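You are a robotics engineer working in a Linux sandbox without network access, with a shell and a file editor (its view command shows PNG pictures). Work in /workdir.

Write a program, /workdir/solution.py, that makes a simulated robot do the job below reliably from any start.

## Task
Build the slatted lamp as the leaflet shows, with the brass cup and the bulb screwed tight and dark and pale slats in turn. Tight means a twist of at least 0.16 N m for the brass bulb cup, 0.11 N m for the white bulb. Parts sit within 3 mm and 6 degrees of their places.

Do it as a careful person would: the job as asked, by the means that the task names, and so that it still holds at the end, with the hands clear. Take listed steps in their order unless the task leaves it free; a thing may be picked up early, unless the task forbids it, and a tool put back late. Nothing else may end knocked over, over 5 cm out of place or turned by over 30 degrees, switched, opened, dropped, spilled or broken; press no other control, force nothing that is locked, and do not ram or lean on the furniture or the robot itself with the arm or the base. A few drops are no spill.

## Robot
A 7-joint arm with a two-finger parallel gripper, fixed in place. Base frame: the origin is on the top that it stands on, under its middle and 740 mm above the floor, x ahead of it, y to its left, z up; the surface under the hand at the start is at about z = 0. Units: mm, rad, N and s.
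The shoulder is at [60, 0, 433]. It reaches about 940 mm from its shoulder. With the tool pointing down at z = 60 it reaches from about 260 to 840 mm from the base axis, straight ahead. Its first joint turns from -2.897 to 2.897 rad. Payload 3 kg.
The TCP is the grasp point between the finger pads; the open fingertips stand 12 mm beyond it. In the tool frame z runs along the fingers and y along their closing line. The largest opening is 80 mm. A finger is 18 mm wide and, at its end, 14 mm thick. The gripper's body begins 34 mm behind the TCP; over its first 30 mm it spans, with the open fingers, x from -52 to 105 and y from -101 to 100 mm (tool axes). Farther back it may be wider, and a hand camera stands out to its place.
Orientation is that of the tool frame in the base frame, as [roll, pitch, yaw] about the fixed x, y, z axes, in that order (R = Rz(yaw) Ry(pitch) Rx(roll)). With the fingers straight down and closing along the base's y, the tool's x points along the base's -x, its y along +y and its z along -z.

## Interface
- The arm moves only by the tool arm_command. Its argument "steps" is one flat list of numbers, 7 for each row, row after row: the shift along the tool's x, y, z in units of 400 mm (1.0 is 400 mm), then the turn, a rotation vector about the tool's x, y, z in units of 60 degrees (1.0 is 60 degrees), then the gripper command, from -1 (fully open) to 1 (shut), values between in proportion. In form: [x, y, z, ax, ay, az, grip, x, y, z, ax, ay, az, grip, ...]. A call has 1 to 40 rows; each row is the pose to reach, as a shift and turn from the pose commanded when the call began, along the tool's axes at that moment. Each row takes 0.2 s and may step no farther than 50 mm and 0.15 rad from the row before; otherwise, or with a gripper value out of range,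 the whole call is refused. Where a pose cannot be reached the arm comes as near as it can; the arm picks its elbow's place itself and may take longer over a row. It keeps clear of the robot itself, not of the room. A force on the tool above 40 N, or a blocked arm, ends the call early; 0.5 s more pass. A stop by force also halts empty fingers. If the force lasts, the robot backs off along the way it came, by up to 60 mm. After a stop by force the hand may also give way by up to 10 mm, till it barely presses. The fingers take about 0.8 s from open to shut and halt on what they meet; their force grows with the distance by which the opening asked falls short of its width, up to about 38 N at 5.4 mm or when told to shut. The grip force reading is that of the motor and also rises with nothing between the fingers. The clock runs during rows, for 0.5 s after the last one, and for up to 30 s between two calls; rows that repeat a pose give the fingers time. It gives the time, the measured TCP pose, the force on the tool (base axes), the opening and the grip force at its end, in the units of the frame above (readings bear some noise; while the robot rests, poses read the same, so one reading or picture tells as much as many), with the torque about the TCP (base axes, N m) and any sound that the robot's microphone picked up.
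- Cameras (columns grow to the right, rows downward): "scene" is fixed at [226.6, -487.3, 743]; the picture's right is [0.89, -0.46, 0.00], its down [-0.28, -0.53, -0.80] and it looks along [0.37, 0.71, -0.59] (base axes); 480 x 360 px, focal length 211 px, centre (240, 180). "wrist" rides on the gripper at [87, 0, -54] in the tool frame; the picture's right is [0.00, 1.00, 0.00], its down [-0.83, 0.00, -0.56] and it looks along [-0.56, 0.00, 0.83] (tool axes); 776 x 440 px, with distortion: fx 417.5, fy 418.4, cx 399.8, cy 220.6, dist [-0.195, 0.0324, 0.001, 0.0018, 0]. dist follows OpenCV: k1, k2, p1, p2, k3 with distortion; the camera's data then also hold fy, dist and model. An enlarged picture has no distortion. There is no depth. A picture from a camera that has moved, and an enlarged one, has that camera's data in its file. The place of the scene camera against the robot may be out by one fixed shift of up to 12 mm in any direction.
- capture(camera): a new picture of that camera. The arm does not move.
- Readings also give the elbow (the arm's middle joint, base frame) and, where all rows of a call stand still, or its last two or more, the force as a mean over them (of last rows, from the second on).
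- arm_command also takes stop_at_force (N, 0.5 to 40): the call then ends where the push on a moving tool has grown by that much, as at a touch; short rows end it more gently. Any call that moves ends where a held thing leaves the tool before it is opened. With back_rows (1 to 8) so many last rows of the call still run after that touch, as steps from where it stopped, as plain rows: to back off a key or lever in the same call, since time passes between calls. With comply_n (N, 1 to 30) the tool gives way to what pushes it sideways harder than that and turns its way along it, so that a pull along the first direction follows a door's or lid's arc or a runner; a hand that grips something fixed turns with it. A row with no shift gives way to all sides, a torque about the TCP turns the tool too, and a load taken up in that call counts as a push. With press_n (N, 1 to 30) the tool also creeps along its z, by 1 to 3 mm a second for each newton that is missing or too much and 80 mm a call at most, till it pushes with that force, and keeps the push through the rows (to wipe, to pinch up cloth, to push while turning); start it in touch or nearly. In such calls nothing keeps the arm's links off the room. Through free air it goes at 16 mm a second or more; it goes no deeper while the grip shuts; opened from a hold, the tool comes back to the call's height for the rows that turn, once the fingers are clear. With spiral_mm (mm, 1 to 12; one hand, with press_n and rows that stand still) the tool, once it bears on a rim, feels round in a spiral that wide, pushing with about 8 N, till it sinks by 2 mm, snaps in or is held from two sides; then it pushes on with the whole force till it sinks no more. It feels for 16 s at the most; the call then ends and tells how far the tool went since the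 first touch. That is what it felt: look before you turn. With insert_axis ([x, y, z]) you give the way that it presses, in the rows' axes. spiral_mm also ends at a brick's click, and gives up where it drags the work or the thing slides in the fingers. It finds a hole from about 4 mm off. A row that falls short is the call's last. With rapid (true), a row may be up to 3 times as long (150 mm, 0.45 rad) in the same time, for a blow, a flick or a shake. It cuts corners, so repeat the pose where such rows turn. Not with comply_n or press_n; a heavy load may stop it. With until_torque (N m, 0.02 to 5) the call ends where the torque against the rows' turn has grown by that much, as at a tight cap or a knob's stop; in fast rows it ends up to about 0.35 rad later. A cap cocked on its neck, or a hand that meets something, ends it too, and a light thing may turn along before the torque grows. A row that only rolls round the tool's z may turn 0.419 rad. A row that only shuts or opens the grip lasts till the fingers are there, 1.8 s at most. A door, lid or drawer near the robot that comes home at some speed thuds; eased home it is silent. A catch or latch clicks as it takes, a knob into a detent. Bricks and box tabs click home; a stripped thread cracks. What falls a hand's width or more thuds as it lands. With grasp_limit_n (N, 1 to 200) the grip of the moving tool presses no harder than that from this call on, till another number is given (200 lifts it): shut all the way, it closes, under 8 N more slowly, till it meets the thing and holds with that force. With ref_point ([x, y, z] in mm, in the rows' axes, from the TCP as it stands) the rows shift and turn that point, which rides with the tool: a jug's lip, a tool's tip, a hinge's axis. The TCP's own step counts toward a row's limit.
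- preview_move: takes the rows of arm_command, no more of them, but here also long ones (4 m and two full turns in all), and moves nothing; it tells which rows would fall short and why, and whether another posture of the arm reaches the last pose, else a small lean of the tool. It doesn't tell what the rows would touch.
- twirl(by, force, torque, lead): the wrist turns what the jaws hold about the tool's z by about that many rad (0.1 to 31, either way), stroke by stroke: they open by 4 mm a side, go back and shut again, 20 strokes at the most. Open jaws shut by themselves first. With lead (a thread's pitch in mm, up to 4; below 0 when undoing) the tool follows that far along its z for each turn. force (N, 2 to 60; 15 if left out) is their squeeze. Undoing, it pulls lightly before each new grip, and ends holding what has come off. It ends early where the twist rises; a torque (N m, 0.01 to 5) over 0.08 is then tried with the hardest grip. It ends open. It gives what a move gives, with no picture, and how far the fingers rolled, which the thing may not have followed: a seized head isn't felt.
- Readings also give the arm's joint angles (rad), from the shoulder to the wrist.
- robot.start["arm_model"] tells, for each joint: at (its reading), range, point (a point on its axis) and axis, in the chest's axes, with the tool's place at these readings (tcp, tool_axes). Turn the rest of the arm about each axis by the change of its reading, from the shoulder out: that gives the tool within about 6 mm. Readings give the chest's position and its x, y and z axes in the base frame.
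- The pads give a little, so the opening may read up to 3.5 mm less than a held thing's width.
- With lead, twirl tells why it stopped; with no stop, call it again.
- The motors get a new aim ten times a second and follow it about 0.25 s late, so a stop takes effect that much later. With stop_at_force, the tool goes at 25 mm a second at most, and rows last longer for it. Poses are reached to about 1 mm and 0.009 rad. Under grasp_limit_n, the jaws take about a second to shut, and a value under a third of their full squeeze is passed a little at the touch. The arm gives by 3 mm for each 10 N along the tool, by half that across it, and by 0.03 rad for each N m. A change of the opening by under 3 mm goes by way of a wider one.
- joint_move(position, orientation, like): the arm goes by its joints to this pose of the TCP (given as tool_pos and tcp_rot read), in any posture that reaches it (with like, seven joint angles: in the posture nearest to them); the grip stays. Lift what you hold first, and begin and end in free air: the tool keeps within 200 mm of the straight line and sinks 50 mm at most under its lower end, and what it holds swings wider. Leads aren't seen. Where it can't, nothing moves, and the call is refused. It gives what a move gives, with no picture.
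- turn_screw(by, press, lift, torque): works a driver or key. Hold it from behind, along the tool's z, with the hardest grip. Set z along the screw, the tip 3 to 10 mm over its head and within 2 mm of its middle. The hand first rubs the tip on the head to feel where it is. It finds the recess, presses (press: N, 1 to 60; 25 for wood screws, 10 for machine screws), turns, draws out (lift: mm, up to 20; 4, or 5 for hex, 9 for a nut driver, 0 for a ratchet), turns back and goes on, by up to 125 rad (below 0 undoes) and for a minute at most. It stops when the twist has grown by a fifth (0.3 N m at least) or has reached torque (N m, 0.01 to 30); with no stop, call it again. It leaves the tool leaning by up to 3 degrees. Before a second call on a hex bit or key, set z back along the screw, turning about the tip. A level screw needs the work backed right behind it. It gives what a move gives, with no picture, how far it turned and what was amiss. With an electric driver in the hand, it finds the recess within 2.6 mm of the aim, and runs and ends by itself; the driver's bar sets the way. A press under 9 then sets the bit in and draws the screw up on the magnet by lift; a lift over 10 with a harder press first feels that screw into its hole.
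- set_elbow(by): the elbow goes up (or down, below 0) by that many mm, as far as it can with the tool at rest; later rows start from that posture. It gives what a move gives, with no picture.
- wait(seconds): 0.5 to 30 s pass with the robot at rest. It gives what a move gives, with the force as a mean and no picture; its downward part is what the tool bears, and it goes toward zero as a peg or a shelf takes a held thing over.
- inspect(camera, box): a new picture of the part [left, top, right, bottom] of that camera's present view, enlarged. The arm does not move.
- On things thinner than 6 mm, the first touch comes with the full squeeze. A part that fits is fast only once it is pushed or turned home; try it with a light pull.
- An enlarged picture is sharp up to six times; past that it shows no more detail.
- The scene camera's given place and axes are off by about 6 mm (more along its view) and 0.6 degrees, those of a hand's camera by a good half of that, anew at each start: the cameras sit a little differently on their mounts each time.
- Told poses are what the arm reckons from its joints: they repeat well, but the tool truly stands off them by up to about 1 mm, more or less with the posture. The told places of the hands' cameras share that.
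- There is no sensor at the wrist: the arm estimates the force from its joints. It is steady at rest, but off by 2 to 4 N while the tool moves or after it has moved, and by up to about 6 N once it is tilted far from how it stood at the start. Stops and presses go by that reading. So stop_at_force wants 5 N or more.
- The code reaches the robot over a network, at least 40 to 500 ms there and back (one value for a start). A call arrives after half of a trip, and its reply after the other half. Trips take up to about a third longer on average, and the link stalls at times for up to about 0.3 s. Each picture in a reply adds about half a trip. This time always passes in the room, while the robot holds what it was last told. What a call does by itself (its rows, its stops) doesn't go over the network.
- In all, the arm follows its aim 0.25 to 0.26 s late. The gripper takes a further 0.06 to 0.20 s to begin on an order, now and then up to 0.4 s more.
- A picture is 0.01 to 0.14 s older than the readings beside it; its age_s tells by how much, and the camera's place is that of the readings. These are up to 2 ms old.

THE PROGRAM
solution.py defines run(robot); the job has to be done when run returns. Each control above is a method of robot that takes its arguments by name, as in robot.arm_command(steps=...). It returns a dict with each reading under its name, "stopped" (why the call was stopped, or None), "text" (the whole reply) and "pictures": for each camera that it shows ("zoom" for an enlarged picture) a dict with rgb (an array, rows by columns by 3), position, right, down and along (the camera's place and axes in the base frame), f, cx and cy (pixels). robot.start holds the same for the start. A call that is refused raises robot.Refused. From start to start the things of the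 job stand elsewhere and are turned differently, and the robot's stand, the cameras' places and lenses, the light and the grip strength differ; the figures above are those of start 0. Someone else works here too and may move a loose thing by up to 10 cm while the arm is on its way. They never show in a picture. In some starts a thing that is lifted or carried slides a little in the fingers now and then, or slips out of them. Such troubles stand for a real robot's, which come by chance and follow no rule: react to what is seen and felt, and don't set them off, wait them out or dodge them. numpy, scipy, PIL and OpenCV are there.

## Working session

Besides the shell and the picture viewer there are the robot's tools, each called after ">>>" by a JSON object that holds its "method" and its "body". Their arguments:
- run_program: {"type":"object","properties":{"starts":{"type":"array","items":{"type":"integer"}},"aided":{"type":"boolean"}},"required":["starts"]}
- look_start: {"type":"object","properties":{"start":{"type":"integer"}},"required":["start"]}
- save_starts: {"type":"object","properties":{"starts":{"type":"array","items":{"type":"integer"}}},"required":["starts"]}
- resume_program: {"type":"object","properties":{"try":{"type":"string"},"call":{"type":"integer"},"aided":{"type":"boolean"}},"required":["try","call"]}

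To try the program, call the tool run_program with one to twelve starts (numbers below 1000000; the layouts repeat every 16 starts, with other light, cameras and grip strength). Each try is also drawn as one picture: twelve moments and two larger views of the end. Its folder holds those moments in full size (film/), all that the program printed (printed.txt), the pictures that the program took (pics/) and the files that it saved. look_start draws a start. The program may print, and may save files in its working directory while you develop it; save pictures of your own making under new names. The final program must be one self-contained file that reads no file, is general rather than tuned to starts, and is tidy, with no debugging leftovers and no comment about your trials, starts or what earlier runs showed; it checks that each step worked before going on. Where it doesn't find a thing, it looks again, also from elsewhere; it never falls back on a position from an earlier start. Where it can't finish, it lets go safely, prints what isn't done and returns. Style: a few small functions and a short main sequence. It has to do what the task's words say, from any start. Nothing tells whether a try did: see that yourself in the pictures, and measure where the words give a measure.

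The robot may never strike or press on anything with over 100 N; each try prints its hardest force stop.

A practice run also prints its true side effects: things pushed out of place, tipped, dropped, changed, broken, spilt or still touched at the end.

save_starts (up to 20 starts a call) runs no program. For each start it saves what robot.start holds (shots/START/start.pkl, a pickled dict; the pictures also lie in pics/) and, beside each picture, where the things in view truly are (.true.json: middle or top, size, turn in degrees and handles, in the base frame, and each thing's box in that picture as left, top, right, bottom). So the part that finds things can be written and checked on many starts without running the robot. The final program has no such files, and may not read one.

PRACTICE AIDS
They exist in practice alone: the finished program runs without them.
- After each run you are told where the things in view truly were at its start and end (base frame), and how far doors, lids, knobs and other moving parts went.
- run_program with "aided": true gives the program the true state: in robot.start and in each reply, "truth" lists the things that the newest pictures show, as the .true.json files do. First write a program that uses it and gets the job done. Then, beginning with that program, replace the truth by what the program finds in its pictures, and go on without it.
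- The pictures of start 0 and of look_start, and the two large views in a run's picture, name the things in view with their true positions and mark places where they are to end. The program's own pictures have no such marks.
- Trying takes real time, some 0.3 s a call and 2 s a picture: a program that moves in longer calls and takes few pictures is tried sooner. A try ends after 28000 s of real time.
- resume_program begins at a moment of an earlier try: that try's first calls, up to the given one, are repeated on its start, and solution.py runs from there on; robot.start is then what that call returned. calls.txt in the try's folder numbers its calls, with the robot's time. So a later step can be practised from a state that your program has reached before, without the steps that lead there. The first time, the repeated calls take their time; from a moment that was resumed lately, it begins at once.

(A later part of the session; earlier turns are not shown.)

```bash
cd /workdir && for s in 251 252 254 253 246; do echo == $s; grep -n "DROP\|locate\|nowhere\|is not\|left\|Not in" runs/042_start$s/all.txt | awk -F: '{print $2 $3}' | tail -32 | cut -c1-150; done
```

```text
== 251
 275.0 #34    locate cherry spool 0.221 (array([588.3, -73.5,  -0. ]), 0)
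 275.0 #34    locate cherry spool 0.237 (array([588.2, -73.5,   0. ]), 0)
 336.6 #40 DROP birch hub 0 12 [739.8, 253.6, 70.0]
 339.7 #40 the birch hub has left the fingers
 365.3 #44    locate birch hub 0.344 (array([738.4, 252.7,   0. ]), 0)
 365.3 #44    locate birch hub 0.347 (array([738.4, 252.7,  -0.1]), 0)
 365.3 #44    locate birch hub 0.346 (array([738.4, 252.7,  -0.1]), 0)
 855.0 #80 DROP maple slat 0 24 [355.0, -244.8, 155.6]
 857.9 #80 the maple slat has left the fingers
 878.2 #84    locate maple slat 0.131 (array([ 356.7, -243.4,    4.9]), 0)
 878.2 #84    locate maple slat 0.129 (array([ 356.7, -243.3,    4.9]), 0)
 965.6 #93 DROP maple slat 0 23 [349.9, -151.5, 155.7]
 968.5 #93 the maple slat has left the fingers
 993.5 #97    locate maple slat 0.039 (array([ 452.5, -515.9,   16.1]), 85)
1043.7 #106    locate maple slat 0.084 (array([ 348.6, -153.2,    5.7]), 1)
1043.7 #106    locate maple slat 0.085 (array([ 348.6, -153. ,    5.4]), 1)
1077.5 #110    locate maple slat 0 False
1106.1 #114    locate maple slat 0.168 (array([241.4, 221.8,  80.2]), 97)
1106.1 #114    locate maple slat 0.17 (array([249.3, 225.2,  82.2]), 99)
1135.1 #118    locate maple slat 0.014 (array([135.9, 204.6,  59.1]), 80)
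1186.3 #127    locate maple slat 0.031 (array([ 346.8, -147.7,   10.5]), 0)
1220.5 #131    locate maple slat 0.141 (array([226.2, 231. ,  68.2]), 87)
1220.5 #131    locate maple slat 0.15 (array([236.3, 216.6,  79. ]), 92)
1249.5 #135    locate maple slat 0.014 (array([112.6, 212.5,  40.1]), 68)
1300.1 #144    locate maple slat 0.082 (array([ 348.9, -153.5,    5.8]), 1)
1300.1 #144    locate maple slat 0.083 (array([ 348.8, -153.3,    5.8]), 1)
1337.4 #148    locate maple slat 0.168 (array([246.3, 199.7,  93. ]), 98)
1337.4 #148    locate maple slat 0.176 (array([248. , 192.9,  96.8]), 102)
1366.2 #152    locate maple slat 0.072 (array([ 349.2, -151.9,    5.8]), 0)
1366.2 #152    locate maple slat 0.074 (array([ 348.6, -157.3,    4.4]), 0)
1366.2 #152 the maple slat is nowhere to be seen
1373.0 #152 Not in place maple slat
== 252
 948.1 #100    locate maple slat 0 False
 989.5 #109    locate maple slat 0.032 (array([1156.4, -171.1,   12.1]), 87)
1017.9 #113    locate maple slat 0.059 (array([387.9, 575.7,  19.8]), 91)
1065.5 #122    locate maple slat 0.158 (array([ 53.9, 518.9, 169.6]), 91)
1065.5 #122    locate maple slat 0.145 (array([ 50.7, 521. , 166.4]), 90)
1099.8 #126    locate maple slat 0.115 (array([ 88.8, 517.3, 160.9]), 91)
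1099.8 #126    locate maple slat 0.124 (array([ 88.9, 518.3, 164.1]), 93)
1236.5 #143    locate maple slat 0.113 (array([ 89.7, 517.9, 167.8]), 92)
1236.5 #143    locate maple slat 0.125 (array([ 89.7, 518.1, 167.2]), 92)
1261.9 #147    locate maple slat 0.095 (array([ 52.4, 520. , 165.1]), 92)
1261.9 #147    locate maple slat 0.108 (array([ 57.2, 520.2, 165.4]), 92)
1291.3 #151    locate maple slat 0.118 (array([ 91.8, 519.2, 157.4]), 88)
1291.3 #151    locate maple slat 0.123 (array([ 81. , 519.5, 162.4]), 91)
1322.1 #155    locate maple slat 0.104 (array([ 61.1, 520.7, 156.8]), 86)
1322.1 #155    locate maple slat 0.112 (array([ 51.9, 523.1, 156.1]), 87)
1353.0 #159    locate maple slat 0.095 (array([ 60.6, 519.8, 162.7]), 91)
1353.0 #159    locate maple slat 0.111 (array([ 51.1, 520.6, 160.8]), 89)
1381.6 #163    locate maple slat 0.11 (array([ 74.2, 519.5, 163.6]), 92)
1381.6 #163    locate maple slat 0.12 (array([ 80.3, 519.3, 162.6]), 91)
1412.4 #167    locate maple slat 0.106 (array([ 70.5, 519.2, 160.6]), 91)
1412.4 #167    locate maple slat 0.112 (array([ 55.8, 520.3, 163.6]), 90)
1442.6 #171    locate maple slat 0.061 (array([-20.4, 341. ,  86. ]), 110)
1442.6 #171    locate maple slat 0.054 (array([-51.5, 444.5,  48.3]), 73)
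1469.5 #175    locate maple slat 0.132 (array([222.2, 518.4, 166.1]), 89)
1469.5 #175    locate maple slat 0.132 (array([225.1, 529.7, 158. ]), 84)
1492.0 #179    locate maple slat 0.138 (array([ 89.8, 519.4, 161.3]), 90)
1492.0 #179    locate maple slat 0.134 (array([ 88.9, 519.1, 162.8]), 90)
1523.3 #183    locate maple slat 0.11 (array([ 89.9, 519. , 161.2]), 90)
1523.3 #183    locate maple slat 0.135 (array([ 95.8, 519.4, 163.6]), 90)
1552.9 #187    locate maple slat 0.125 (array([ 88.5, 519.2, 164.2]), 91)
1552.9 #187    locate maple slat 0.129 (array([ 99.3, 519.4, 162.6]), 89)
1558.8 #187 Not in place maple slat
== 254
  36.3 #9    locate brass cup 0.329 (array([ 247.3, -169.7,    0. ]), 0)
  36.3 #9    locate white bulb 0.2 (array([ 348.4, -397.9,    0. ]), 0)
  36.3 #9    locate white leaflet 0.249 (array([ 869.2, -369. ,    1.1]), 31)
 120.6 #15 DROP walnut cone 0 11 [406.5, -315.1, 50.8]
 123.6 #15 the walnut cone has left the fingers
 151.6 #19    locate walnut cone 0.278 (array([ 402.9, -316.8,    0. ]), 0)
 151.6 #19    locate walnut cone 0.325 (array([ 402.8, -316.5,   -0. ]), 2)
 151.6 #19    locate walnut cone 0.313 (array([ 402.8, -316.6,   -0.1]), 2)
 274.2 #35 DROP cherry spool 4 11 [586.6, -144.1, 237.4]
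 277.1 #35 the cherry spool has left the fingers
 300.0 #39    locate cherry spool 0.229 (array([ 626.6, -144.9,    0. ]), 0)
 300.0 #39    locate cherry spool 0.232 (array([ 626.7, -144.9,    0.2]), 1)
 300.0 #39    locate cherry spool 0.231 (array([ 626.6, -145. ,    0.2]), 0)
 673.8 #62 DROP walnut slat 7 16 [260.1, -308.3, 411.2]
 676.5 #62 the walnut slat has left the fingers
 699.2 #66    locate walnut slat 0.173 (array([ 191.4, -312.1,   17.6]), 34)
 699.2 #66    locate walnut slat 0.176 (array([ 191.5, -312.1,   17.5]), 34)
 699.2 #66 the maple slat is not where it was
 730.4 #70    locate maple slat 0.312 (array([344. , 179.5,  15.8]), 88)
 730.4 #70    locate maple slat 0.245 (array([226.1, 174.4,  16.6]), 89)
 759.6 #74    locate maple slat 0.064 (array([ 197.1, -247.3,    5.8]), 5)
 759.6 #74    locate maple slat 0.063 (array([ 201.4, -239.7,    5.2]), 9)
 794.8 #78    locate maple slat 0.03 (array([  76.8, -581.8,   22.1]), 89)
 836.5 #87    locate maple slat 0 False
 865.6 #91    locate maple slat 0.029 (array([-150.5, -326. ,   20.2]), 91)
 908.9 #100    locate maple slat 0.107 (array([1055.8,  169.6,   19.9]), 85)
 908.9 #100    locate maple slat 0.105 (array([1057.4,  160.6,   19. ]), 83)
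 924.6 #102    locate maple slat 0.0 (array([917.5, 180.8,  11.6]), 67)
 947.2 #106    locate maple slat 0.009 (array([ 122.1, -335.2,   19.1]), 89)
 991.4 #115    locate maple slat 0 False
 991.4 #115 the maple slat is nowhere to be seen
1002.8 #115 Not in place walnut slat, walnut slat, walnut slat, walnut slat, maple slat, maple slat, maple slat, maple slat
== 253
  41.3 #9    locate birch hub 0.276 (array([620.3, -28. ,   0. ]), 0)
  41.3 #9    locate wooden rack 0.111 (array([ 169.6, -289.9,    0. ]), 0)
  41.3 #9    locate walnut cone 0.427 (array([ 562.2, -261.3,   -0. ]), 0)
  41.3 #9    locate maple ball 0.385 (array([ 677.8, -263.6,    0. ]), 0)
  41.3 #9    locate red disc 0.544 (array([ 374.5, -183.3,    0. ]), 0)
  41.3 #9    locate cherry spool 0.271 (array([477.7, -34.3,   0. ]), 0)
  41.3 #9    locate brass cup 0.365 (array([ 501.3, -126.9,    0. ]), 0)
  41.3 #9    locate white bulb 0.168 (array([ 520.1, -425.4,    0. ]), 0)
  41.3 #9    locate white leaflet 0.302 (array([ 807.9, -380. ,    4.4]), 30)
 218.9 #26 DROP cherry spool 11 14 [370.1, -313.6, 237.9]
 222.1 #26 the cherry spool has left the fingers
 243.0 #30    locate cherry spool 0.023 (array([ 553.3, -192.5,    0. ]), 0)
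 243.0 #30    locate cherry spool 0.212 (array([ 567.1, -193.7,   18.1]), 90)
 243.0 #30    locate cherry spool 0.229 (array([ 535.2, -190.7,   18.2]), 90)
 264.9 #34    locate cherry spool 0.016 (array([ 553. , -192.1,    0. ]), 0)
 264.9 #34    locate cherry spool 0.322 (array([ 566.9, -193.8,   18.8]), 90)
 264.9 #34    locate cherry spool 0.334 (array([ 566.9, -193.8,   18.8]), 90)
 327.2 #39 DROP birch hub 4 16 [595.1, -60.0, 242.0]
 330.2 #39 the birch hub has left the fingers
 347.9 #43    locate birch hub 0.315 (array([623., -29.,   0.]), 0)
 347.9 #43    locate birch hub 0.32 (array([623. , -29. ,  -0.4]), 0)
 347.9 #43    locate birch hub 0.325 (array([623. , -28.9,  -0.4]), 0)
 748.7 #66 DROP walnut slat 13 23 [324.4, -327.3, 411.6]
 751.6 #66 the walnut slat has left the fingers
 772.6 #70    locate walnut slat 0.055 (array([ 353.9, -275.9,  160.6]), 139)
 818.0 #79    locate walnut slat 0.056 (array([ 421.4, -370.3,  179.4]), 91)
 849.1 #83    locate walnut slat 0.006 (array([ 376. , -358.4,  131. ]), 21)
 892.7 #92    locate walnut slat 0.006 (array([ 398.3, -263.1,   19.5]), 73)
 920.7 #96    locate walnut slat 0.014 (array([ 319., -319.,  162.]), 77)
 968.9 #105    locate walnut slat 0.007 (array([ 758.4, -413.9,   36.3]), 30)
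 968.9 #105 the walnut slat is nowhere to be seen
 978.1 #105 Not in place walnut slat, walnut slat, maple slat, maple slat, maple slat, maple slat
== 246
  39.2 #9    locate walnut cone 0.25 (array([562.9,  65.4,   0. ]), 0)
  39.2 #9    locate maple ball 0.385 (array([562.5, 305.4,   0. ]), 0)
  39.2 #9    locate red disc 0.499 (array([467.7, 523.7,   0. ]), 0)
  39.2 #9    locate cherry spool 0.194 (array([634.6, 273. ,   0. ]), 0)
  39.2 #9    locate brass cup 0.285 (array([640.5,  90.6,   0. ]), 0)
  39.2 #9    locate white bulb 0.144 (array([560. , 582.4,   0. ]), 0)
  39.2 #9    locate white leaflet 0.332 (array([930.1, 421. ,   1.4]), 30)
 142.9 #18 DROP maple ball 1 12 [562.1, 304.0, 167.2]
 145.8 #18 the maple ball has left the fingers
 161.6 #22    locate maple ball 0.324 (array([562.5, 304.5,   0. ]), 0)
 161.6 #22    locate maple ball 0.333 (array([562.7, 304.4,  -0.5]), 1)
 161.6 #22    locate maple ball 0.323 (array([562.3, 304.6,  39.5]), 180)
 323.3 #39 DROP brass cup 0 17 [639.1, 90.7, 82.7]
 326.0 #39 the brass cup has left the fingers
 348.0 #43    locate brass cup 0.298 (array([638.7,  90.8,   0. ]), 0)
 348.0 #43    locate brass cup 0.418 (array([639.6,  90.9,  -1.4]), 1)
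 348.0 #43    locate brass cup 0.417 (array([639.6,  90.9,  -1.4]), 1)
 664.9 #62 the walnut slat is not on the lamp
 682.7 #66    locate walnut slat 0.234 (array([546.3, 463.2,   3.4]), 90)
 682.7 #66    locate walnut slat 0.231 (array([546.2, 463.4,   3.6]), 90)
 705.4 #70    locate walnut slat 0.245 (array([546.2, 463.2,   3.9]), 90)
 705.4 #70    locate walnut slat 0.25 (array([546.2, 463.2,   4. ]), 90)
 733.0 #71 DROP walnut slat 0 16 [440.6, 53.1, 155.7]
 735.8 #71 the walnut slat has left the fingers
 759.8 #75    locate walnut slat 0.05 (array([484.8,  58.7,   9.5]), 89)
 801.8 #84    locate walnut slat 0 False
 832.2 #88    locate walnut slat 0.048 (array([445.2,  77.6,  21.6]), 90)
 874.4 #96    locate walnut slat 0 False
 901.5 #100    locate walnut slat 0 False
 936.7 #107    locate walnut slat 0 False
 936.7 #107 the walnut slat is nowhere to be seen
 942.7 #107 Not in place walnut slat, walnut slat, walnut slat, walnut slat, maple slat, maple slat, maple slat, maple slat
```

>>> {"method": "run_program", "body": {"starts": [256,257,258,259], "aided": false}}

```text
start 256: the program ran to its end; ended at 446 s after 303 calls; force stops 0; side effects: none; picture: runs/043_start256/film.png
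truly, at the start (base frame, mm): weighted lamp foot middle [337.0, 274.0, 94.0], turned 102.0 degrees; walnut cone middle [764.0, 421.0, 14.0], turned -52.0 degrees; maple ball middle [625.0, 89.0, 20.0], turned -80.0 degrees; red disc middle [543.0, 473.0, 8.0], turned -15.0 degrees; cherry spool middle [565.0, 263.0, 16.0], turned -47.0 degrees; slotted hub middle [664.0, 560.0, 12.0], turned 67.0 degrees; walnut slat middle [435.0, 145.0, 62.0], turned -135.0 degrees; maple slat middle [350.0, 60.0, 62.0], turned -135.0 degrees; walnut slat middle [442.0, 53.0, 62.0], turned -135.0 degrees; maple slat middle [392.0, 103.0, 62.0], turned -135.0 degrees; walnut slat middle [308.0, 18.0, 62.0], turned -135.0 degrees; maple slat middle [484.0, 96.0, 62.0], turned -135.0 degrees; walnut slat middle [400.0, 11.0, 62.0], turned -135.0 degrees; maple slat middle [357.0, -32.0, 62.0], turned -135.0 degrees; brass bulb cup middle [501.0, 47.0, 24.0], turned 69.0 degrees; white bulb middle [569.0, 380.0, 40.0], turned -139.0 degrees
truly, at the end (base frame, mm): weighted lamp foot middle [337.0, 274.0, 94.0], turned 102.0 degrees; maple ball middle [625.0, 89.0, 20.0], turned -80.0 degrees; red disc middle [543.0, 473.0, 8.0], turned -15.0 degrees; cherry spool middle [565.0, 263.0, 16.0], turned -47.0 degrees; slotted hub middle [664.0, 560.0, 12.0], turned 67.0 degrees; walnut slat middle [435.0, 145.0, 62.0], turned -135.0 degrees; maple slat middle [350.0, 60.0, 62.0], turned -135.0 degrees; walnut slat middle [442.0, 53.0, 62.0], turned -135.0 degrees; maple slat middle [392.0, 103.0, 62.0], turned -135.0 degrees; walnut slat middle [308.0, 18.0, 62.0], turned -135.0 degrees; maple slat middle [484.0, 96.0, 62.0], turned -135.0 degrees; walnut slat middle [400.0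, 11.0, 62.0], turned -135.0 degrees; maple slat middle [357.0, -32.0, 62.0], turned -135.0 degrees; brass bulb cup middle [501.0, 47.0, 24.0], turned 69.0 degrees; white bulb middle [569.0, 380.0, 40.0], turned -139.0 degrees
the walnut cone has left the fingers
the oak foot is not where it was
the walnut cone is not on the lamp
the walnut cone is nowhere to be seen
Not in place: walnut cone, maple ball, red disc, cherry spool, birch hub, brass cup, white bulb, walnut slat, walnut slat, walnut slat, walnut slat, maple slat, maple slat, maple slat, maple slat

start 257: the program ran to its end; ended at 804 s after 377 calls; force stops 0; side effects: none; picture: runs/043_start257/film.png
truly, at the start (base frame, mm): weighted lamp foot middle [47.0, 460.0, 94.0], turned -130.0 degrees; walnut cone middle [351.0, 304.0, 14.0], turned 2.0 degrees; maple ball middle [350.0, 525.0, 20.0], turned 139.0 degrees; red disc middle [86.0, 612.0, 8.0], turned 41.0 degrees; cherry spool middle [199.0, 798.0, 16.0], turned -10.0 degrees; slotted hub middle [80.0, 790.0, 12.0], turned 64.0 degrees; walnut slat middle [205.0, 310.0, 62.0], turned -90.0 degrees; maple slat middle [205.0, 190.0, 62.0], turned -90.0 degrees; walnut slat middle [275.0, 250.0, 62.0], turned -90.0 degrees; maple slat middle [205.0, 250.0, 62.0], turned -90.0 degrees; walnut slat middle [205.0, 130.0, 62.0], turned -90.0 degrees; maple slat middle [275.0, 310.0, 62.0], turned -90.0 degrees; walnut slat middle [275.0, 190.0, 62.0], turned -90.0 degrees; maple slat middle [275.0, 130.0, 62.0], turned -90.0 degrees; brass bulb cup middle [231.0, 514.0, 24.0], turned -48.0 degrees; white bulb middle [193.0, 444.0, 40.0], turned -16.0 degrees
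truly, at the end (base frame, mm): weighted lamp foot middle [47.0, 460.0, 94.0], turned -131.0 degrees; walnut cone middle [48.0, 460.0, 47.0], turned 32.0 degrees; maple ball middle [47.0, 460.0, 81.0], turned 171.0 degrees; slotted hub middle [47.0, 460.0, 161.0], turned 52.0 degrees; walnut slat middle [95.0, 466.0, 207.0], turned -83.0 degrees; maple slat middle [9.0, 490.0, 207.0], turned -128.0 degrees; walnut slat middle [-1.0, 454.0, 207.0], turned -83.0 degrees; maple slat middle [77.0, 498.0, 207.0], turned -38.0 degrees; walnut slat middle [53.0, 412.0, 207.0], turned -173.0 degrees; maple slat middle [18.0, 422.0, 207.0], turned -38.0 degrees; walnut slat middle [41.0, 507.0, 207.0], turned 7.0 degrees; maple slat middle [85.0, 430.0, 207.0], turned -128.0 degrees; brass bulb cup middle [47.0, 460.0, 196.0], turned -46.0 degrees; white bulb middle [47.0, 460.0, 237.0], turned 6.0 degrees
the arm was stopped on its way
The lamp is built.

start 258: the program ran to its end; ended at 925 s after 381 calls; force stops 0; side effects: none; picture: runs/043_start258/film.png
truly, at the start (base frame, mm): weighted lamp foot middle [419.0, -84.0, 94.0], turned -84.0 degrees; walnut cone middle [537.0, -430.0, 14.0], turned 160.0 degrees; maple ball middle [524.0, -221.0, 20.0], turned 152.0 degrees; red disc middle [559.0, -144.0, 8.0], turned -165.0 degrees; cherry spool middle [453.0, -387.0, 16.0], turned -148.0 degrees; slotted hub middle [729.0, -149.0, 12.0], turned -119.0 degrees; walnut slat middle [310.0, -255.0, 62.0], turned 180.0 degrees; maple slat middle [190.0, -255.0, 62.0], turned 180.0 degrees; walnut slat middle [250.0, -325.0, 62.0], turned 180.0 degrees; maple slat middle [250.0, -255.0, 62.0], turned 180.0 degrees; walnut slat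 middle [130.0, -255.0, 62.0], turned 180.0 degrees; maple slat middle [310.0, -325.0, 62.0], turned 180.0 degrees; walnut slat middle [190.0, -325.0, 62.0], turned 180.0 degrees; maple slat middle [130.0, -325.0, 62.0], turned 180.0 degrees; brass bulb cup middle [610.0, -252.0, 24.0], turned 7.0 degrees; white bulb middle [411.0, -247.0, 40.0], turned 132.0 degrees
truly, at the end (base frame, mm): weighted lamp foot middle [419.0, -84.0, 94.0], turned -88.0 degrees; walnut cone middle [419.0, -84.0, 47.0], turned -170.0 degrees; maple ball middle [419.0, -84.0, 81.0], turned 153.0 degrees; red disc middle [419.0, -84.0, 109.0], turned -171.0 degrees; slotted hub middle [419.0, -84.0, 161.0], turned -135.0 degrees; walnut slat middle [419.0, -36.0, 207.0], turned -180.0 degrees; maple slat middle [385.0, -50.0, 207.0], turned -135.0 degrees; walnut slat middle [419.0, -132.0, 207.0], turned 180.0 degrees; maple slat middle [453.0, -50.0, 207.0], turned 135.0 degrees; walnut slat middle [371.0, -84.0, 207.0], turned -90.0 degrees; maple slat middle [453.0, -118.0, 207.0], turned -135.0 degrees; walnut slat middle [467.0, -84.0, 207.0], turned -90.0 degrees; maple slat middle [385.0, -118.0, 207.0], turned 135.0 degrees; brass bulb cup middle [419.0, -84.0, 196.0], turned -8.0 degrees; white bulb middle [419.0, -84.0, 237.0], turned 152.0 degrees
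the birch hub has left the fingers
The lamp is built.

start 259: the program ran to its end; ended at 777 s after 380 calls; force stops 0; side effects: none; picture: runs/043_start259/film.png
truly, at the start (base frame, mm): weighted lamp foot middle [335.0, 246.0, 94.0], turned 155.0 degrees; walnut cone middle [469.0, 113.0, 14.0], turned -154.0 degrees; maple ball middle [460.0, 408.0, 20.0], turned -33.0 degrees; red disc middle [250.0, 115.0, 8.0], turned 111.0 degrees; cherry spool middle [505.0, 307.0, 16.0], turned 26.0 degrees; slotted hub middle [676.0, 428.0, 12.0], turned 93.0 degrees; walnut slat middle [329.0, -32.0, 62.0], turned -135.0 degrees; maple slat middle [244.0, -117.0, 62.0], turned -135.0 degrees; walnut slat middle [336.0, -124.0, 62.0], turned -135.0 degrees; maple slat middle [286.0, -74.0, 62.0], turned -135.0 degrees; walnut slat middle [202.0, -159.0, 62.0], turned -135.0 degrees; maple slat middle [378.0, -81.0, 62.0], turned -135.0 degrees; walnut slat middle [293.0, -166.0, 62.0], turned -135.0 degrees; maple slat middle [251.0, -209.0, 62.0], turned -135.0 degrees; brass bulb cup middle [525.0, 209.0, 24.0], turned 70.0 degrees; white bulb middle [395.0, 1.0, 40.0], turned -103.0 degrees
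truly, at the end (base frame, mm): weighted lamp foot middle [333.0, 245.0, 94.0], turned 146.0 degrees; slotted hub middle [333.0, 245.0, 161.0], turned 95.0 degrees; walnut slat middle [285.0, 241.0, 207.0], turned -85.0 degrees; maple slat middle [296.0, 276.0, 207.0], turned -130.0 degrees; walnut slat middle [381.0, 249.0, 207.0], turned -85.0 degrees; maple slat middle [302.0, 208.0, 207.0], turned 140.0 degrees; walnut slat middle [337.0, 197.0, 207.0], turned -175.0 degrees; maple slat middle [370.0, 214.0, 207.0], turned -130.0 degrees; walnut slat middle [329.0, 292.0, 207.0], turned 5.0 degrees; maple slat middle [363.0, 281.0, 207.0], turned -40.0 degrees; brass bulb cup middle [333.0, 245.0, 196.0], turned 53.0 degrees; white bulb middle [333.0, 245.0, 237.0], turned -72.0 degrees
The lamp is built.
```

View /workdir/runs/043_start256/film.png

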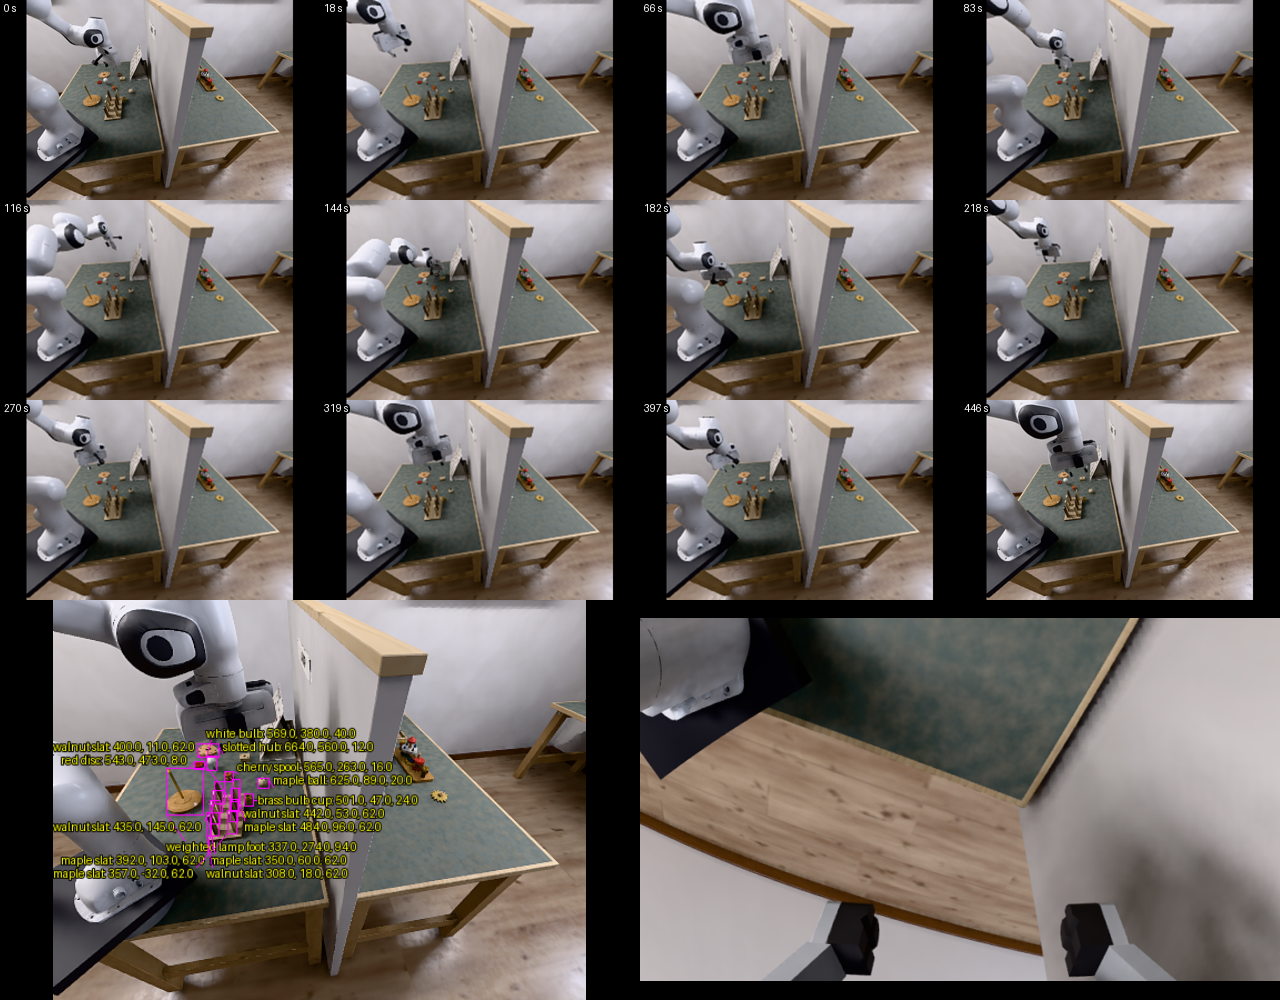

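```bash
cd /workdir; ls runs/043_start256 runs/043_start256/pics | head -60; sed -n 1,110p runs/043_start256/calls.txt | cut -c1-200
```

```text
runs/043_start256:
calls.txt
film
film.png
pics
printed.txt
solution.py

runs/043_start256/pics:
000_scene.json
000_scene.png
000_wrist.json
000_wrist.png
006_wrist.json
006_wrist.png
010_wrist.json
010_wrist.png
015_wrist.json
015_wrist.png
019_wrist.json
019_wrist.png
022_wrist.json
022_wrist.png
029_wrist.json
029_wrist.png
033_wrist.json
033_wrist.png
037_wrist.json
037_wrist.png
040_wrist.json
040_wrist.png
046_wrist.json
046_wrist.png
051_wrist.json
051_wrist.png
055_wrist.json
055_wrist.png
058_wrist.json
058_wrist.png
063_wrist.json
063_wrist.png
076_wrist.json
076_wrist.png
079_wrist.json
079_wrist.png
083_wrist.json
083_wrist.png
086_wrist.json
086_wrist.png
092_wrist.json
092_wrist.png
101_wrist.json
101_wrist.png
103_wrist.json
103_wrist.png
105_wrist.json
105_wrist.png
107_wrist.json
107_wrist.png
109_wrist.json
1 0.9 s arm_command
2 2.4 s joint_move
3 2.9 s preview_move
4 7.2 s arm_command
5 7.3 s capture
6 8.5 s set_elbow
7 8.8 s preview_move
8 11.0 s arm_command
9 11.1 s capture
10 12.8 s set_elbow
11 13.2 s preview_move
12 15.4 s arm_command
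13 15.5 s capture
14 16.0 s preview_move
15 18.3 s arm_command
16 18.4 s capture
17 18.9 s preview_move
18 21.2 s arm_command
19 21.4 s capture
20 22.8 s set_elbow
21 23.3 s preview_move
22 28.1 s arm_command
23 28.9 s arm_command
24 29.1 s capture
25 30.8 s set_elbow
26 31.1 s preview_move
27 33.2 s arm_command
28 33.3 s capture
29 33.9 s preview_move
30 36.1 s arm_command
31 36.3 s capture
32 36.8 s preview_move
33 39.0 s arm_command
34 39.2 s capture
35 66.2 s set_elbow
36 66.8 s preview_move
37 71.5 s arm_command
38 71.6 s capture
39 72.6 s preview_move
40 77.5 s arm_command
41 78.6 s arm_command
42 78.7 s capture
43 79.6 s preview_move
44 83.0 s arm_command
45 83.2 s capture
46 83.8 s preview_move
47 86.2 s arm_command
48 86.4 s capture
49 98.1 s arm_command
50 98.8 s preview_move
51 103.3 s arm_command
52 103.4 s capture
53 104.5 s arm_command
54 107.0 s arm_command
55 108.5 s arm_command
56 109.6 s arm_command
57 110.5 s preview_move
58 112.4 s arm_command
59 113.4 s arm_command
60 114.1 s preview_move
61 116.2 s arm_command
62 116.3 s capture
63 117.1 s preview_move
64 120.3 s arm_command
65 120.5 s capture
66 121.4 s preview_move
67 124.2 s arm_command
68 124.3 s capture
69 125.1 s preview_move
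70 128.1 s arm_command
71 128.3 s capture
72 137.2 s arm_command
73 138.6 s set_elbow
74 139.2 s preview_move
75 143.3 s arm_command
76 143.4 s capture
77 144.4 s arm_command
78 146.8 s arm_command
79 148.6 s arm_command
80 149.8 s arm_command
81 150.7 s preview_move
82 154.7 s arm_command
83 154.8 s capture
84 155.9 s arm_command
85 156.1 s capture
86 157.3 s arm_command
87 157.5 s capture
88 158.9 s arm_command
89 159.0 s capture
90 160.2 s arm_command
91 160.3 s capture
92 161.6 s arm_command
93 162.6 s arm_command
94 164.5 s arm_command
95 165.3 s arm_command
96 165.4 s capture
97 166.6 s arm_command
98 167.8 s arm_command
99 168.8 s arm_command
100 170.8 s arm_command
101 171.9 s arm_command
102 172.1 s capture
103 173.3 s arm_command
104 175.2 s arm_command
105 176.1 s arm_command
106 176.2 s capture
107 177.5 s arm_command
108 179.4 s arm_command
109 180.4 s arm_command
110 180.5 s capture
```

```bash
cd /workdir && sed -n 110,175p runs/043_start256/calls.txt | tr '\n' ';'; ls runs/043_start256/pics/*wrist.png | xargs -n1 basename | tr '\n' ' '; cat > dev/mont.py <<'E'
import sys,cv2,glob,numpy as np
d=sys.argv[1]; a,b=int(sys.argv[2]),int(sys.argv[3]); cols=int(sys.argv[4]) if len(sys.argv)>4 else 3
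F=sorted(glob.glob(f'/workdir/runs/{d}/pics/*_wrist.png'),key=lambda f:int(f.split('/')[-1].split('_')[0]))[1:][a:b]
I=[]
for i,f in enumerate(F):
    im=cv2.imread(f); cv2.putText(im,f'{a+i} '+f.split('/')[-1][:4],(5,25),0,.8,(0,255,255),2); I.append(im)
while len(I)%cols: I.append(I[0]*0)
M=np.vstack([np.hstack(I[i:i+cols]) for i in range(0,len(I),cols)]); s=min(1,1800/M.shape[1])
cv2.imwrite('/workdir/dev/a.png',cv2.resize(M,None,fx=s,fy=s,interpolation=cv2.INTER_AREA))
E
python3 dev/mont.py 043_start256 13 31
```

```text
110 180.5 s capture;111 181.6 s arm_command;112 182.4 s arm_command;113 184.7 s arm_command;114 185.6 s arm_command;115 185.7 s capture;116 186.8 s arm_command;117 187.6 s arm_command;118 188.5 s arm_command;119 190.8 s arm_command;120 191.6 s arm_command;121 191.7 s capture;122 192.8 s arm_command;123 195.0 s arm_command;124 195.9 s arm_command;125 196.0 s capture;126 197.2 s arm_command;127 198.1 s arm_command;128 198.9 s arm_command;129 202.8 s arm_command;130 204.3 s arm_command;131 205.4 s arm_command;132 205.5 s capture;133 206.8 s arm_command;134 207.3 s preview_move;135 209.4 s arm_command;136 209.5 s capture;137 210.3 s preview_move;138 213.9 s arm_command;139 214.1 s capture;140 214.7 s preview_move;141 217.7 s arm_command;142 217.9 s capture;143 218.9 s preview_move;144 220.0 s preview_move;145 221.1 s preview_move;146 222.3 s preview_move;147 222.9 s preview_move;148 226.5 s arm_command;149 226.7 s capture;150 228.8 s capture;151 229.5 s preview_move;152 231.2 s arm_command;153 231.3 s capture;154 232.0 s preview_move;155 235.6 s arm_command;156 235.8 s capture;157 236.6 s preview_move;158 241.2 s arm_command;159 242.6 s arm_command;160 242.8 s capture;161 243.5 s preview_move;162 245.9 s arm_command;163 246.1 s capture;164 247.1 s arm_command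;165 247.8 s preview_move;166 250.7 s arm_command;167 250.8 s capture;168 251.5 s preview_move;169 255.1 s arm_command;170 255.3 s capture;171 255.9 s preview_move;172 259.6 s arm_command;173 259.7 s capture;174 261.5 s set_elbow;175 262.3 s preview_move;000_wrist.png 006_wrist.png 010_wrist.png 015_wrist.png 019_wrist.png 022_wrist.png 029_wrist.png 033_wrist.png 037_wrist.png 040_wrist.png 046_wrist.png 051_wrist.png 055_wrist.png 058_wrist.png 063_wrist.png 076_wrist.png 079_wrist.png 083_wrist.png 086_wrist.png 092_wrist.png 101_wrist.png 103_wrist.png 105_wrist.png 107_wrist.png 109_wrist.png 115_wrist.png 121_wrist.png 126_wrist.png 130_wrist.png 136_wrist.png 142_wrist.png 147_wrist.png 155_wrist.png 159_wrist.png 162_wrist.png 166_wrist.png 173_wrist.png 174_wrist.png 178_wrist.png 181_wrist.png 186_wrist.png 189_wrist.png 193_wrist.png 196_wrist.png 200_wrist.png 210_wrist.png 214_wrist.png 219_wrist.png 223_wrist.png 226_wrist.png 229_wrist.png 235_wrist.png 239_wrist.png 242_wrist.png 245_wrist.png 250_wrist.png 254_wrist.png 257_wrist.png 261_wrist.png 265_wrist.png 269_wrist.png 273_wrist.png 276_wrist.png 280_wrist.png 285_wrist.png 289_wrist.png 292_wrist.png 295_wrist.png 299_wrist.png 304_wrist.png 307_wrist.png 310_wrist.png 317_wrist.png 321_wrist.png 324_wrist.png 328_wrist.png 332_wrist.png 335_wrist.png 339_wrist.png 
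```

View /workdir/dev/a.png

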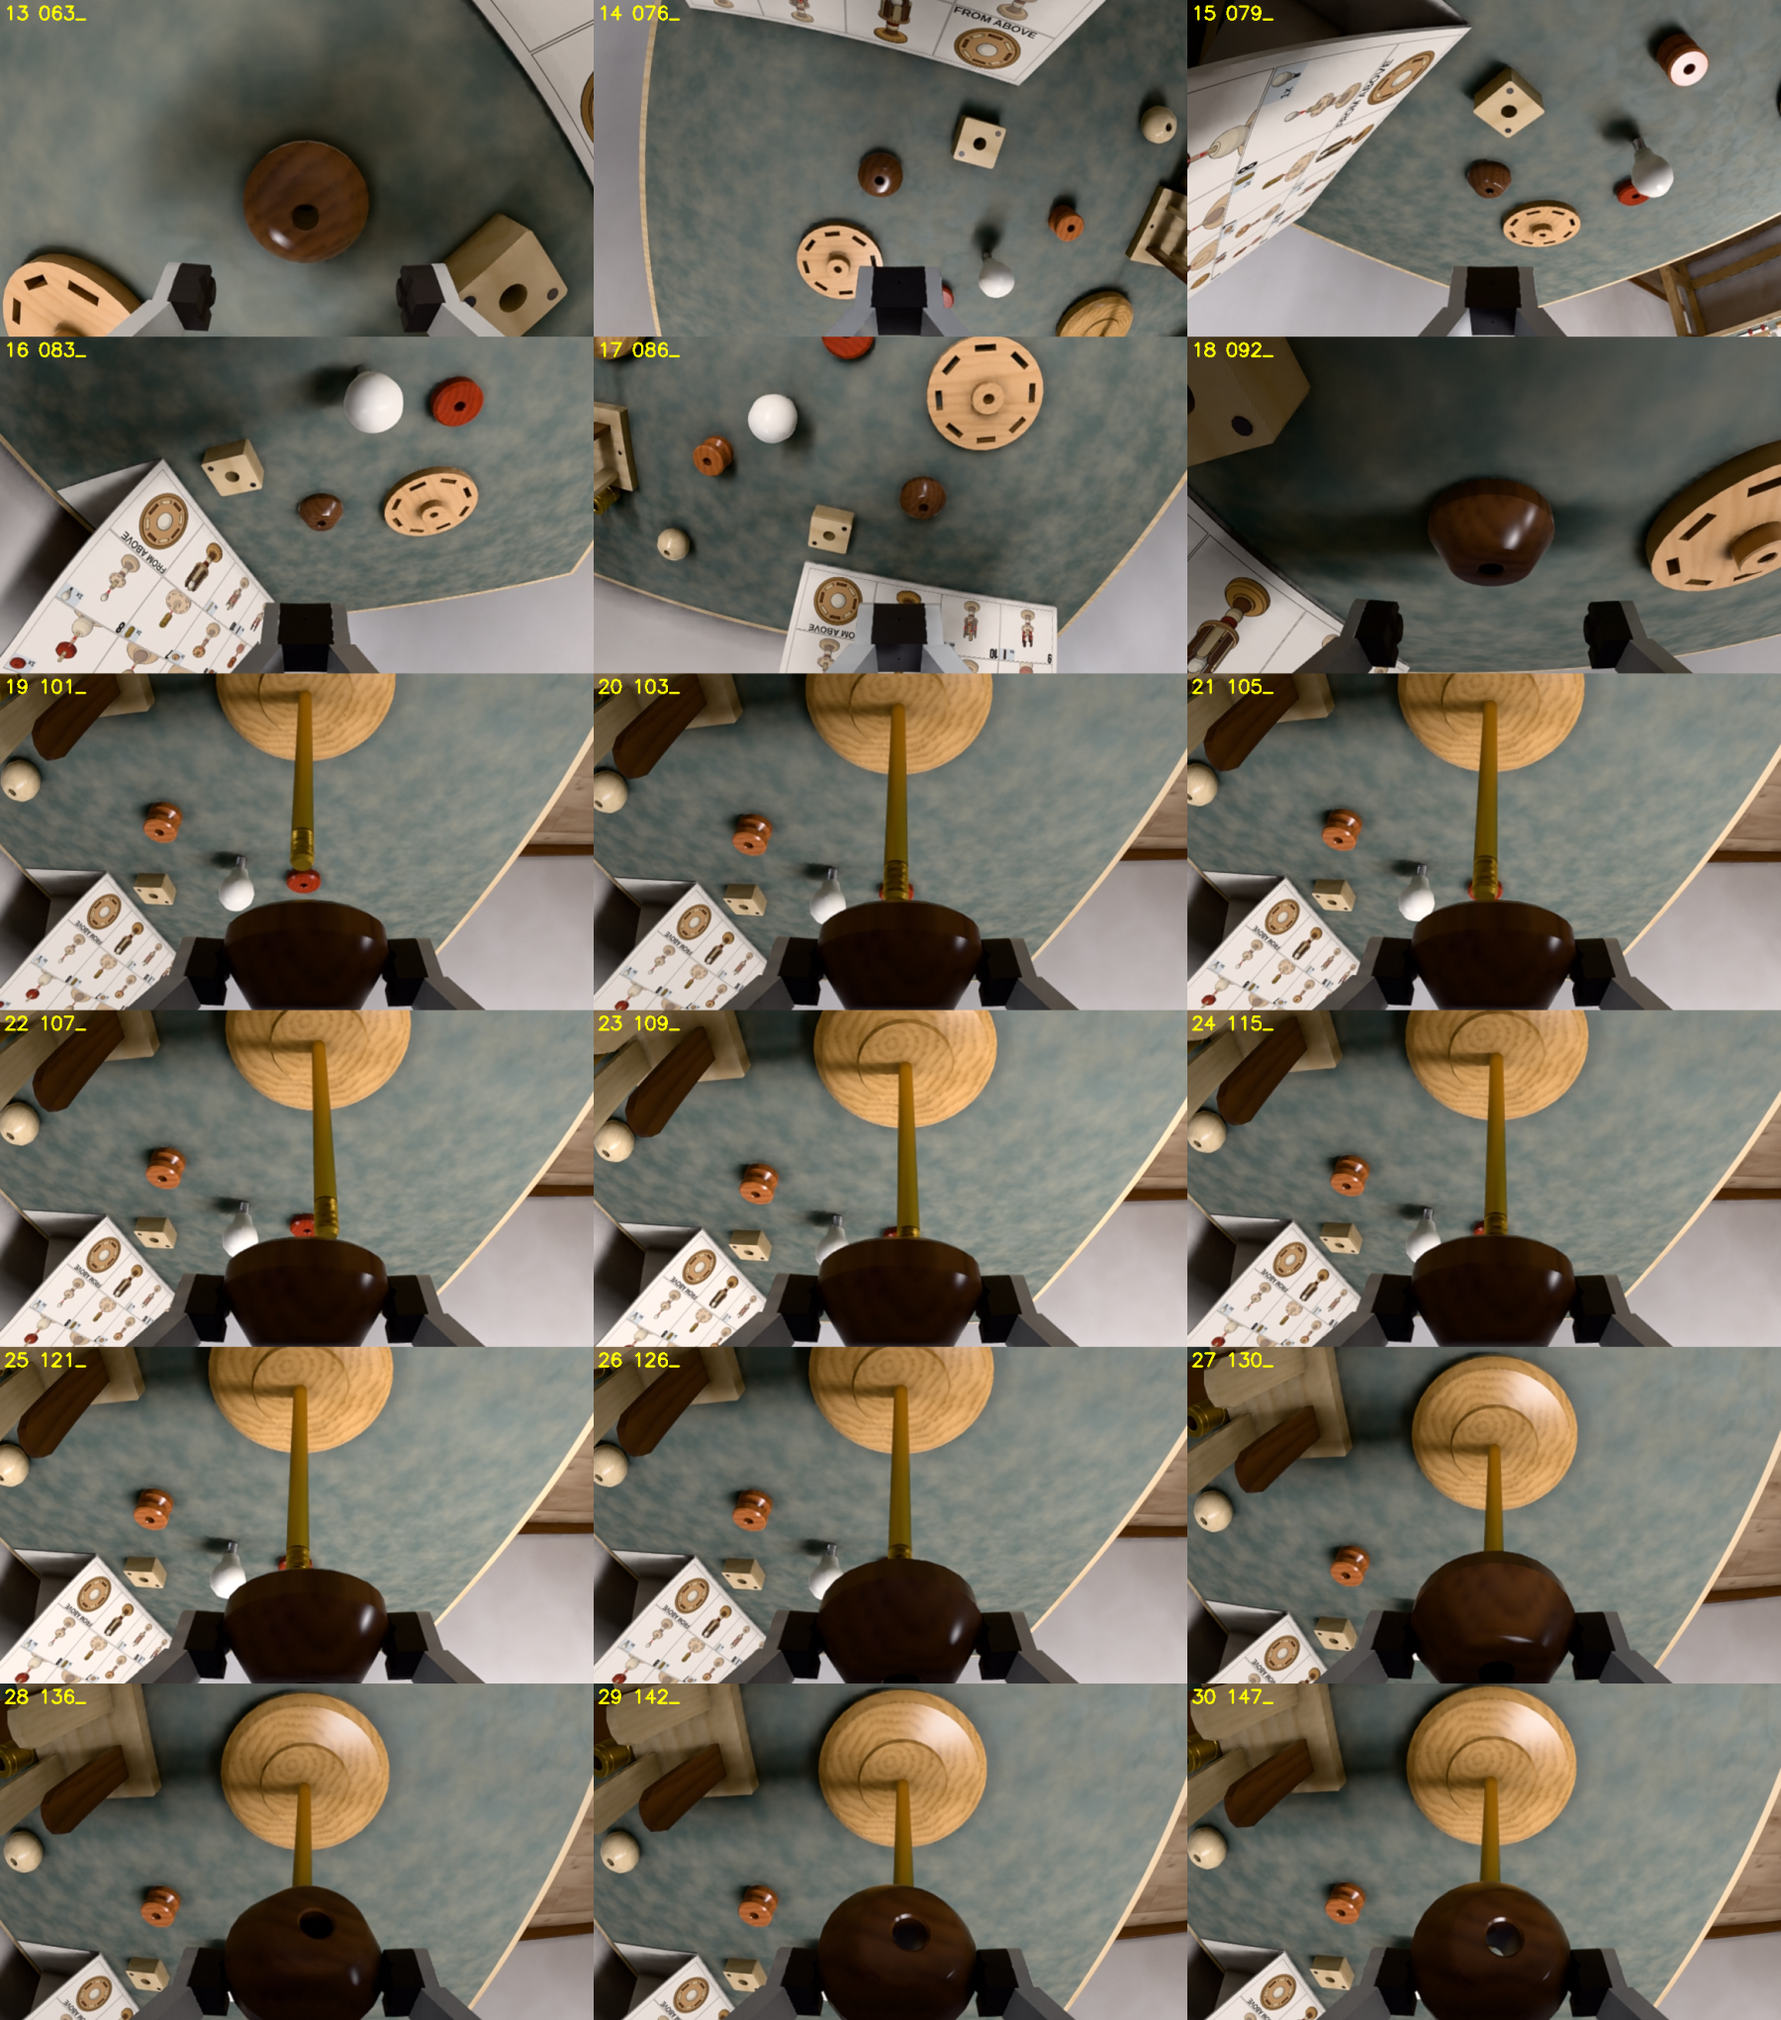

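```bash
cd /workdir && ls -l --time-style=full-iso runs/043_start25*/solution.py runs/043_start25*/film.png runs/043_start256/pics/006_wrist.png runs/043_start256/pics/339_wrist.png runs/043_start259/pics/006_wrist.png solution.py; cat runs/043_start256/pics/101_wrist.json; cat dev/util.py | head -30
```

```text
-rw-r--r-- 1 agent agent 1269140 1970-01-01 00:00:00.000000000 +0000 runs/043_start256/film.png
-rw-r--r-- 1 agent agent  400032 1970-01-01 00:00:00.000000000 +0000 runs/043_start256/pics/006_wrist.png
-rw-r--r-- 1 agent agent  361602 1970-01-01 00:00:00.000000000 +0000 runs/043_start256/pics/339_wrist.png
-rw-r--r-- 1 agent agent   76972 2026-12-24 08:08:27.453860826 +0000 runs/043_start256/solution.py
-rw-r--r-- 1 agent agent 1515768 1970-01-01 00:00:00.000000000 +0000 runs/043_start257/film.png
-rw-r--r-- 1 agent agent   76972 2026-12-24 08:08:29.896506573 +0000 runs/043_start257/solution.py
-rw-r--r-- 1 agent agent 1364329 1970-01-01 00:00:00.000000000 +0000 runs/043_start258/film.png
-rw-r--r-- 1 agent agent   76972 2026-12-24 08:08:31.103666096 +0000 runs/043_start258/solution.py
-rw-r--r-- 1 agent agent 1379196 1970-01-01 00:00:00.000000000 +0000 runs/043_start259/film.png
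-rw-r--r-- 1 agent agent  387824 1970-01-01 00:00:00.000000000 +0000 runs/043_start259/pics/006_wrist.png
-rw-r--r-- 1 agent agent   76972 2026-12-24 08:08:30.091657705 +0000 runs/043_start259/solution.py
-rw-r--r-- 1 agent agent   76972 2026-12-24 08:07:10.087577005 +0000 solution.py
{"position": [265.9, 206.2, 261.1], "right": [-0.7053, 0.7089, 0.0016], "down": [0.4552, 0.4513, 0.7675], "along": [0.5433, 0.5421, -0.641], "f": 417.5, "cx": 399.8, "cy": 220.6, "fy": 418.4, "dist": [-0.195, 0.0324, 0.001, 0.0018, 0], "model": "radial", "age_s": 0.117}import json, numpy as np, cv2, glob, os, pickle
np.set_printoptions(precision=2,suppress=True,linewidth=200)
def load(f):
    f=f.replace('.png','')
    d=json.load(open(f+'.json'))
    for k in ('position','right','down','along','dist'):
        if k in d: d[k]=np.array(d[k],float)
    d['rgb']=cv2.imread(f+'.png')[...,::-1].copy()
    return d
def proj(pic,P):
    d=np.asarray(P,float)-pic['position']
    z=d@pic['along']; x=d@pic['right']/z; y=d@pic['down']/z
    if 'dist' in pic:
        k1,k2,p1,p2,_=pic['dist']; r2=x*x+y*y; f=1+k1*r2+k2*r2*r2
        x,y=x*f+2*p1*x*y+p2*(r2+2*x*x), y*f+p1*(r2+2*y*y)+2*p2*x*y
    return np.stack([pic['cx']+pic['f']*x,pic['cy']+pic.get('fy',pic['f'])*y],-1)
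def warp(pic,o,u,v,ur,vr,s):
    a,b=np.meshgrid(np.arange(ur[0],ur[1],1/s),np.arange(vr[1],vr[0],-1/s))
    P=np.array(o)+a[...,None]*np.array(u)+b[...,None]*np.array(v)
    uv=(proj(pic,P)-0.5).astype(np.float32)
    return cv2.remap(pic['rgb'],uv[...,0],uv[...,1],cv2.INTER_LINEAR)[...,::-1].copy()
def grid(im,ur,vr,s,st=5):
    ov=im.copy()
    for x in range(int(np.ceil(ur[0]/st))*st,int(ur[1])+1,st):
        cv2.line(ov,(int((x-ur[0])*s),0),(int((x-ur[0])*s),im.shape[0]),(255,255,0),1)
    for y in range(int(np.ceil(vr[0]/st))*st,int(vr[1])+1,st):
        cv2.line(ov,(0,int((vr[1]-y)*s)),(im.shape[1],int((vr[1]-y)*s)),(255,255,0),1)
    im=cv2.addWeighted(im,.72,ov,.28,0)
    for x in range(int(np.ceil(ur[0]/st/2))*st*2,int(ur[1])+1,st*2): cv2.putText(im,str(x),(int((x-ur[0])*s)-6,im.shape[0]-4),0,.4,(0,255,255),1)
    for y in range(int(np.ceil(vr[0]/st/2))*st*2,int(vr[1])+1,st*2): cv2.putText(im,str(y),(2,int((vr[1]-y)*s)+4),0,.4,(0,255,255),1)
```

>>> {"method": "save_starts", "body": {"starts": [256]}}

```text
shots/256: start.pkl, pics/000_scene.true.json, pics/000_wrist.true.json
```

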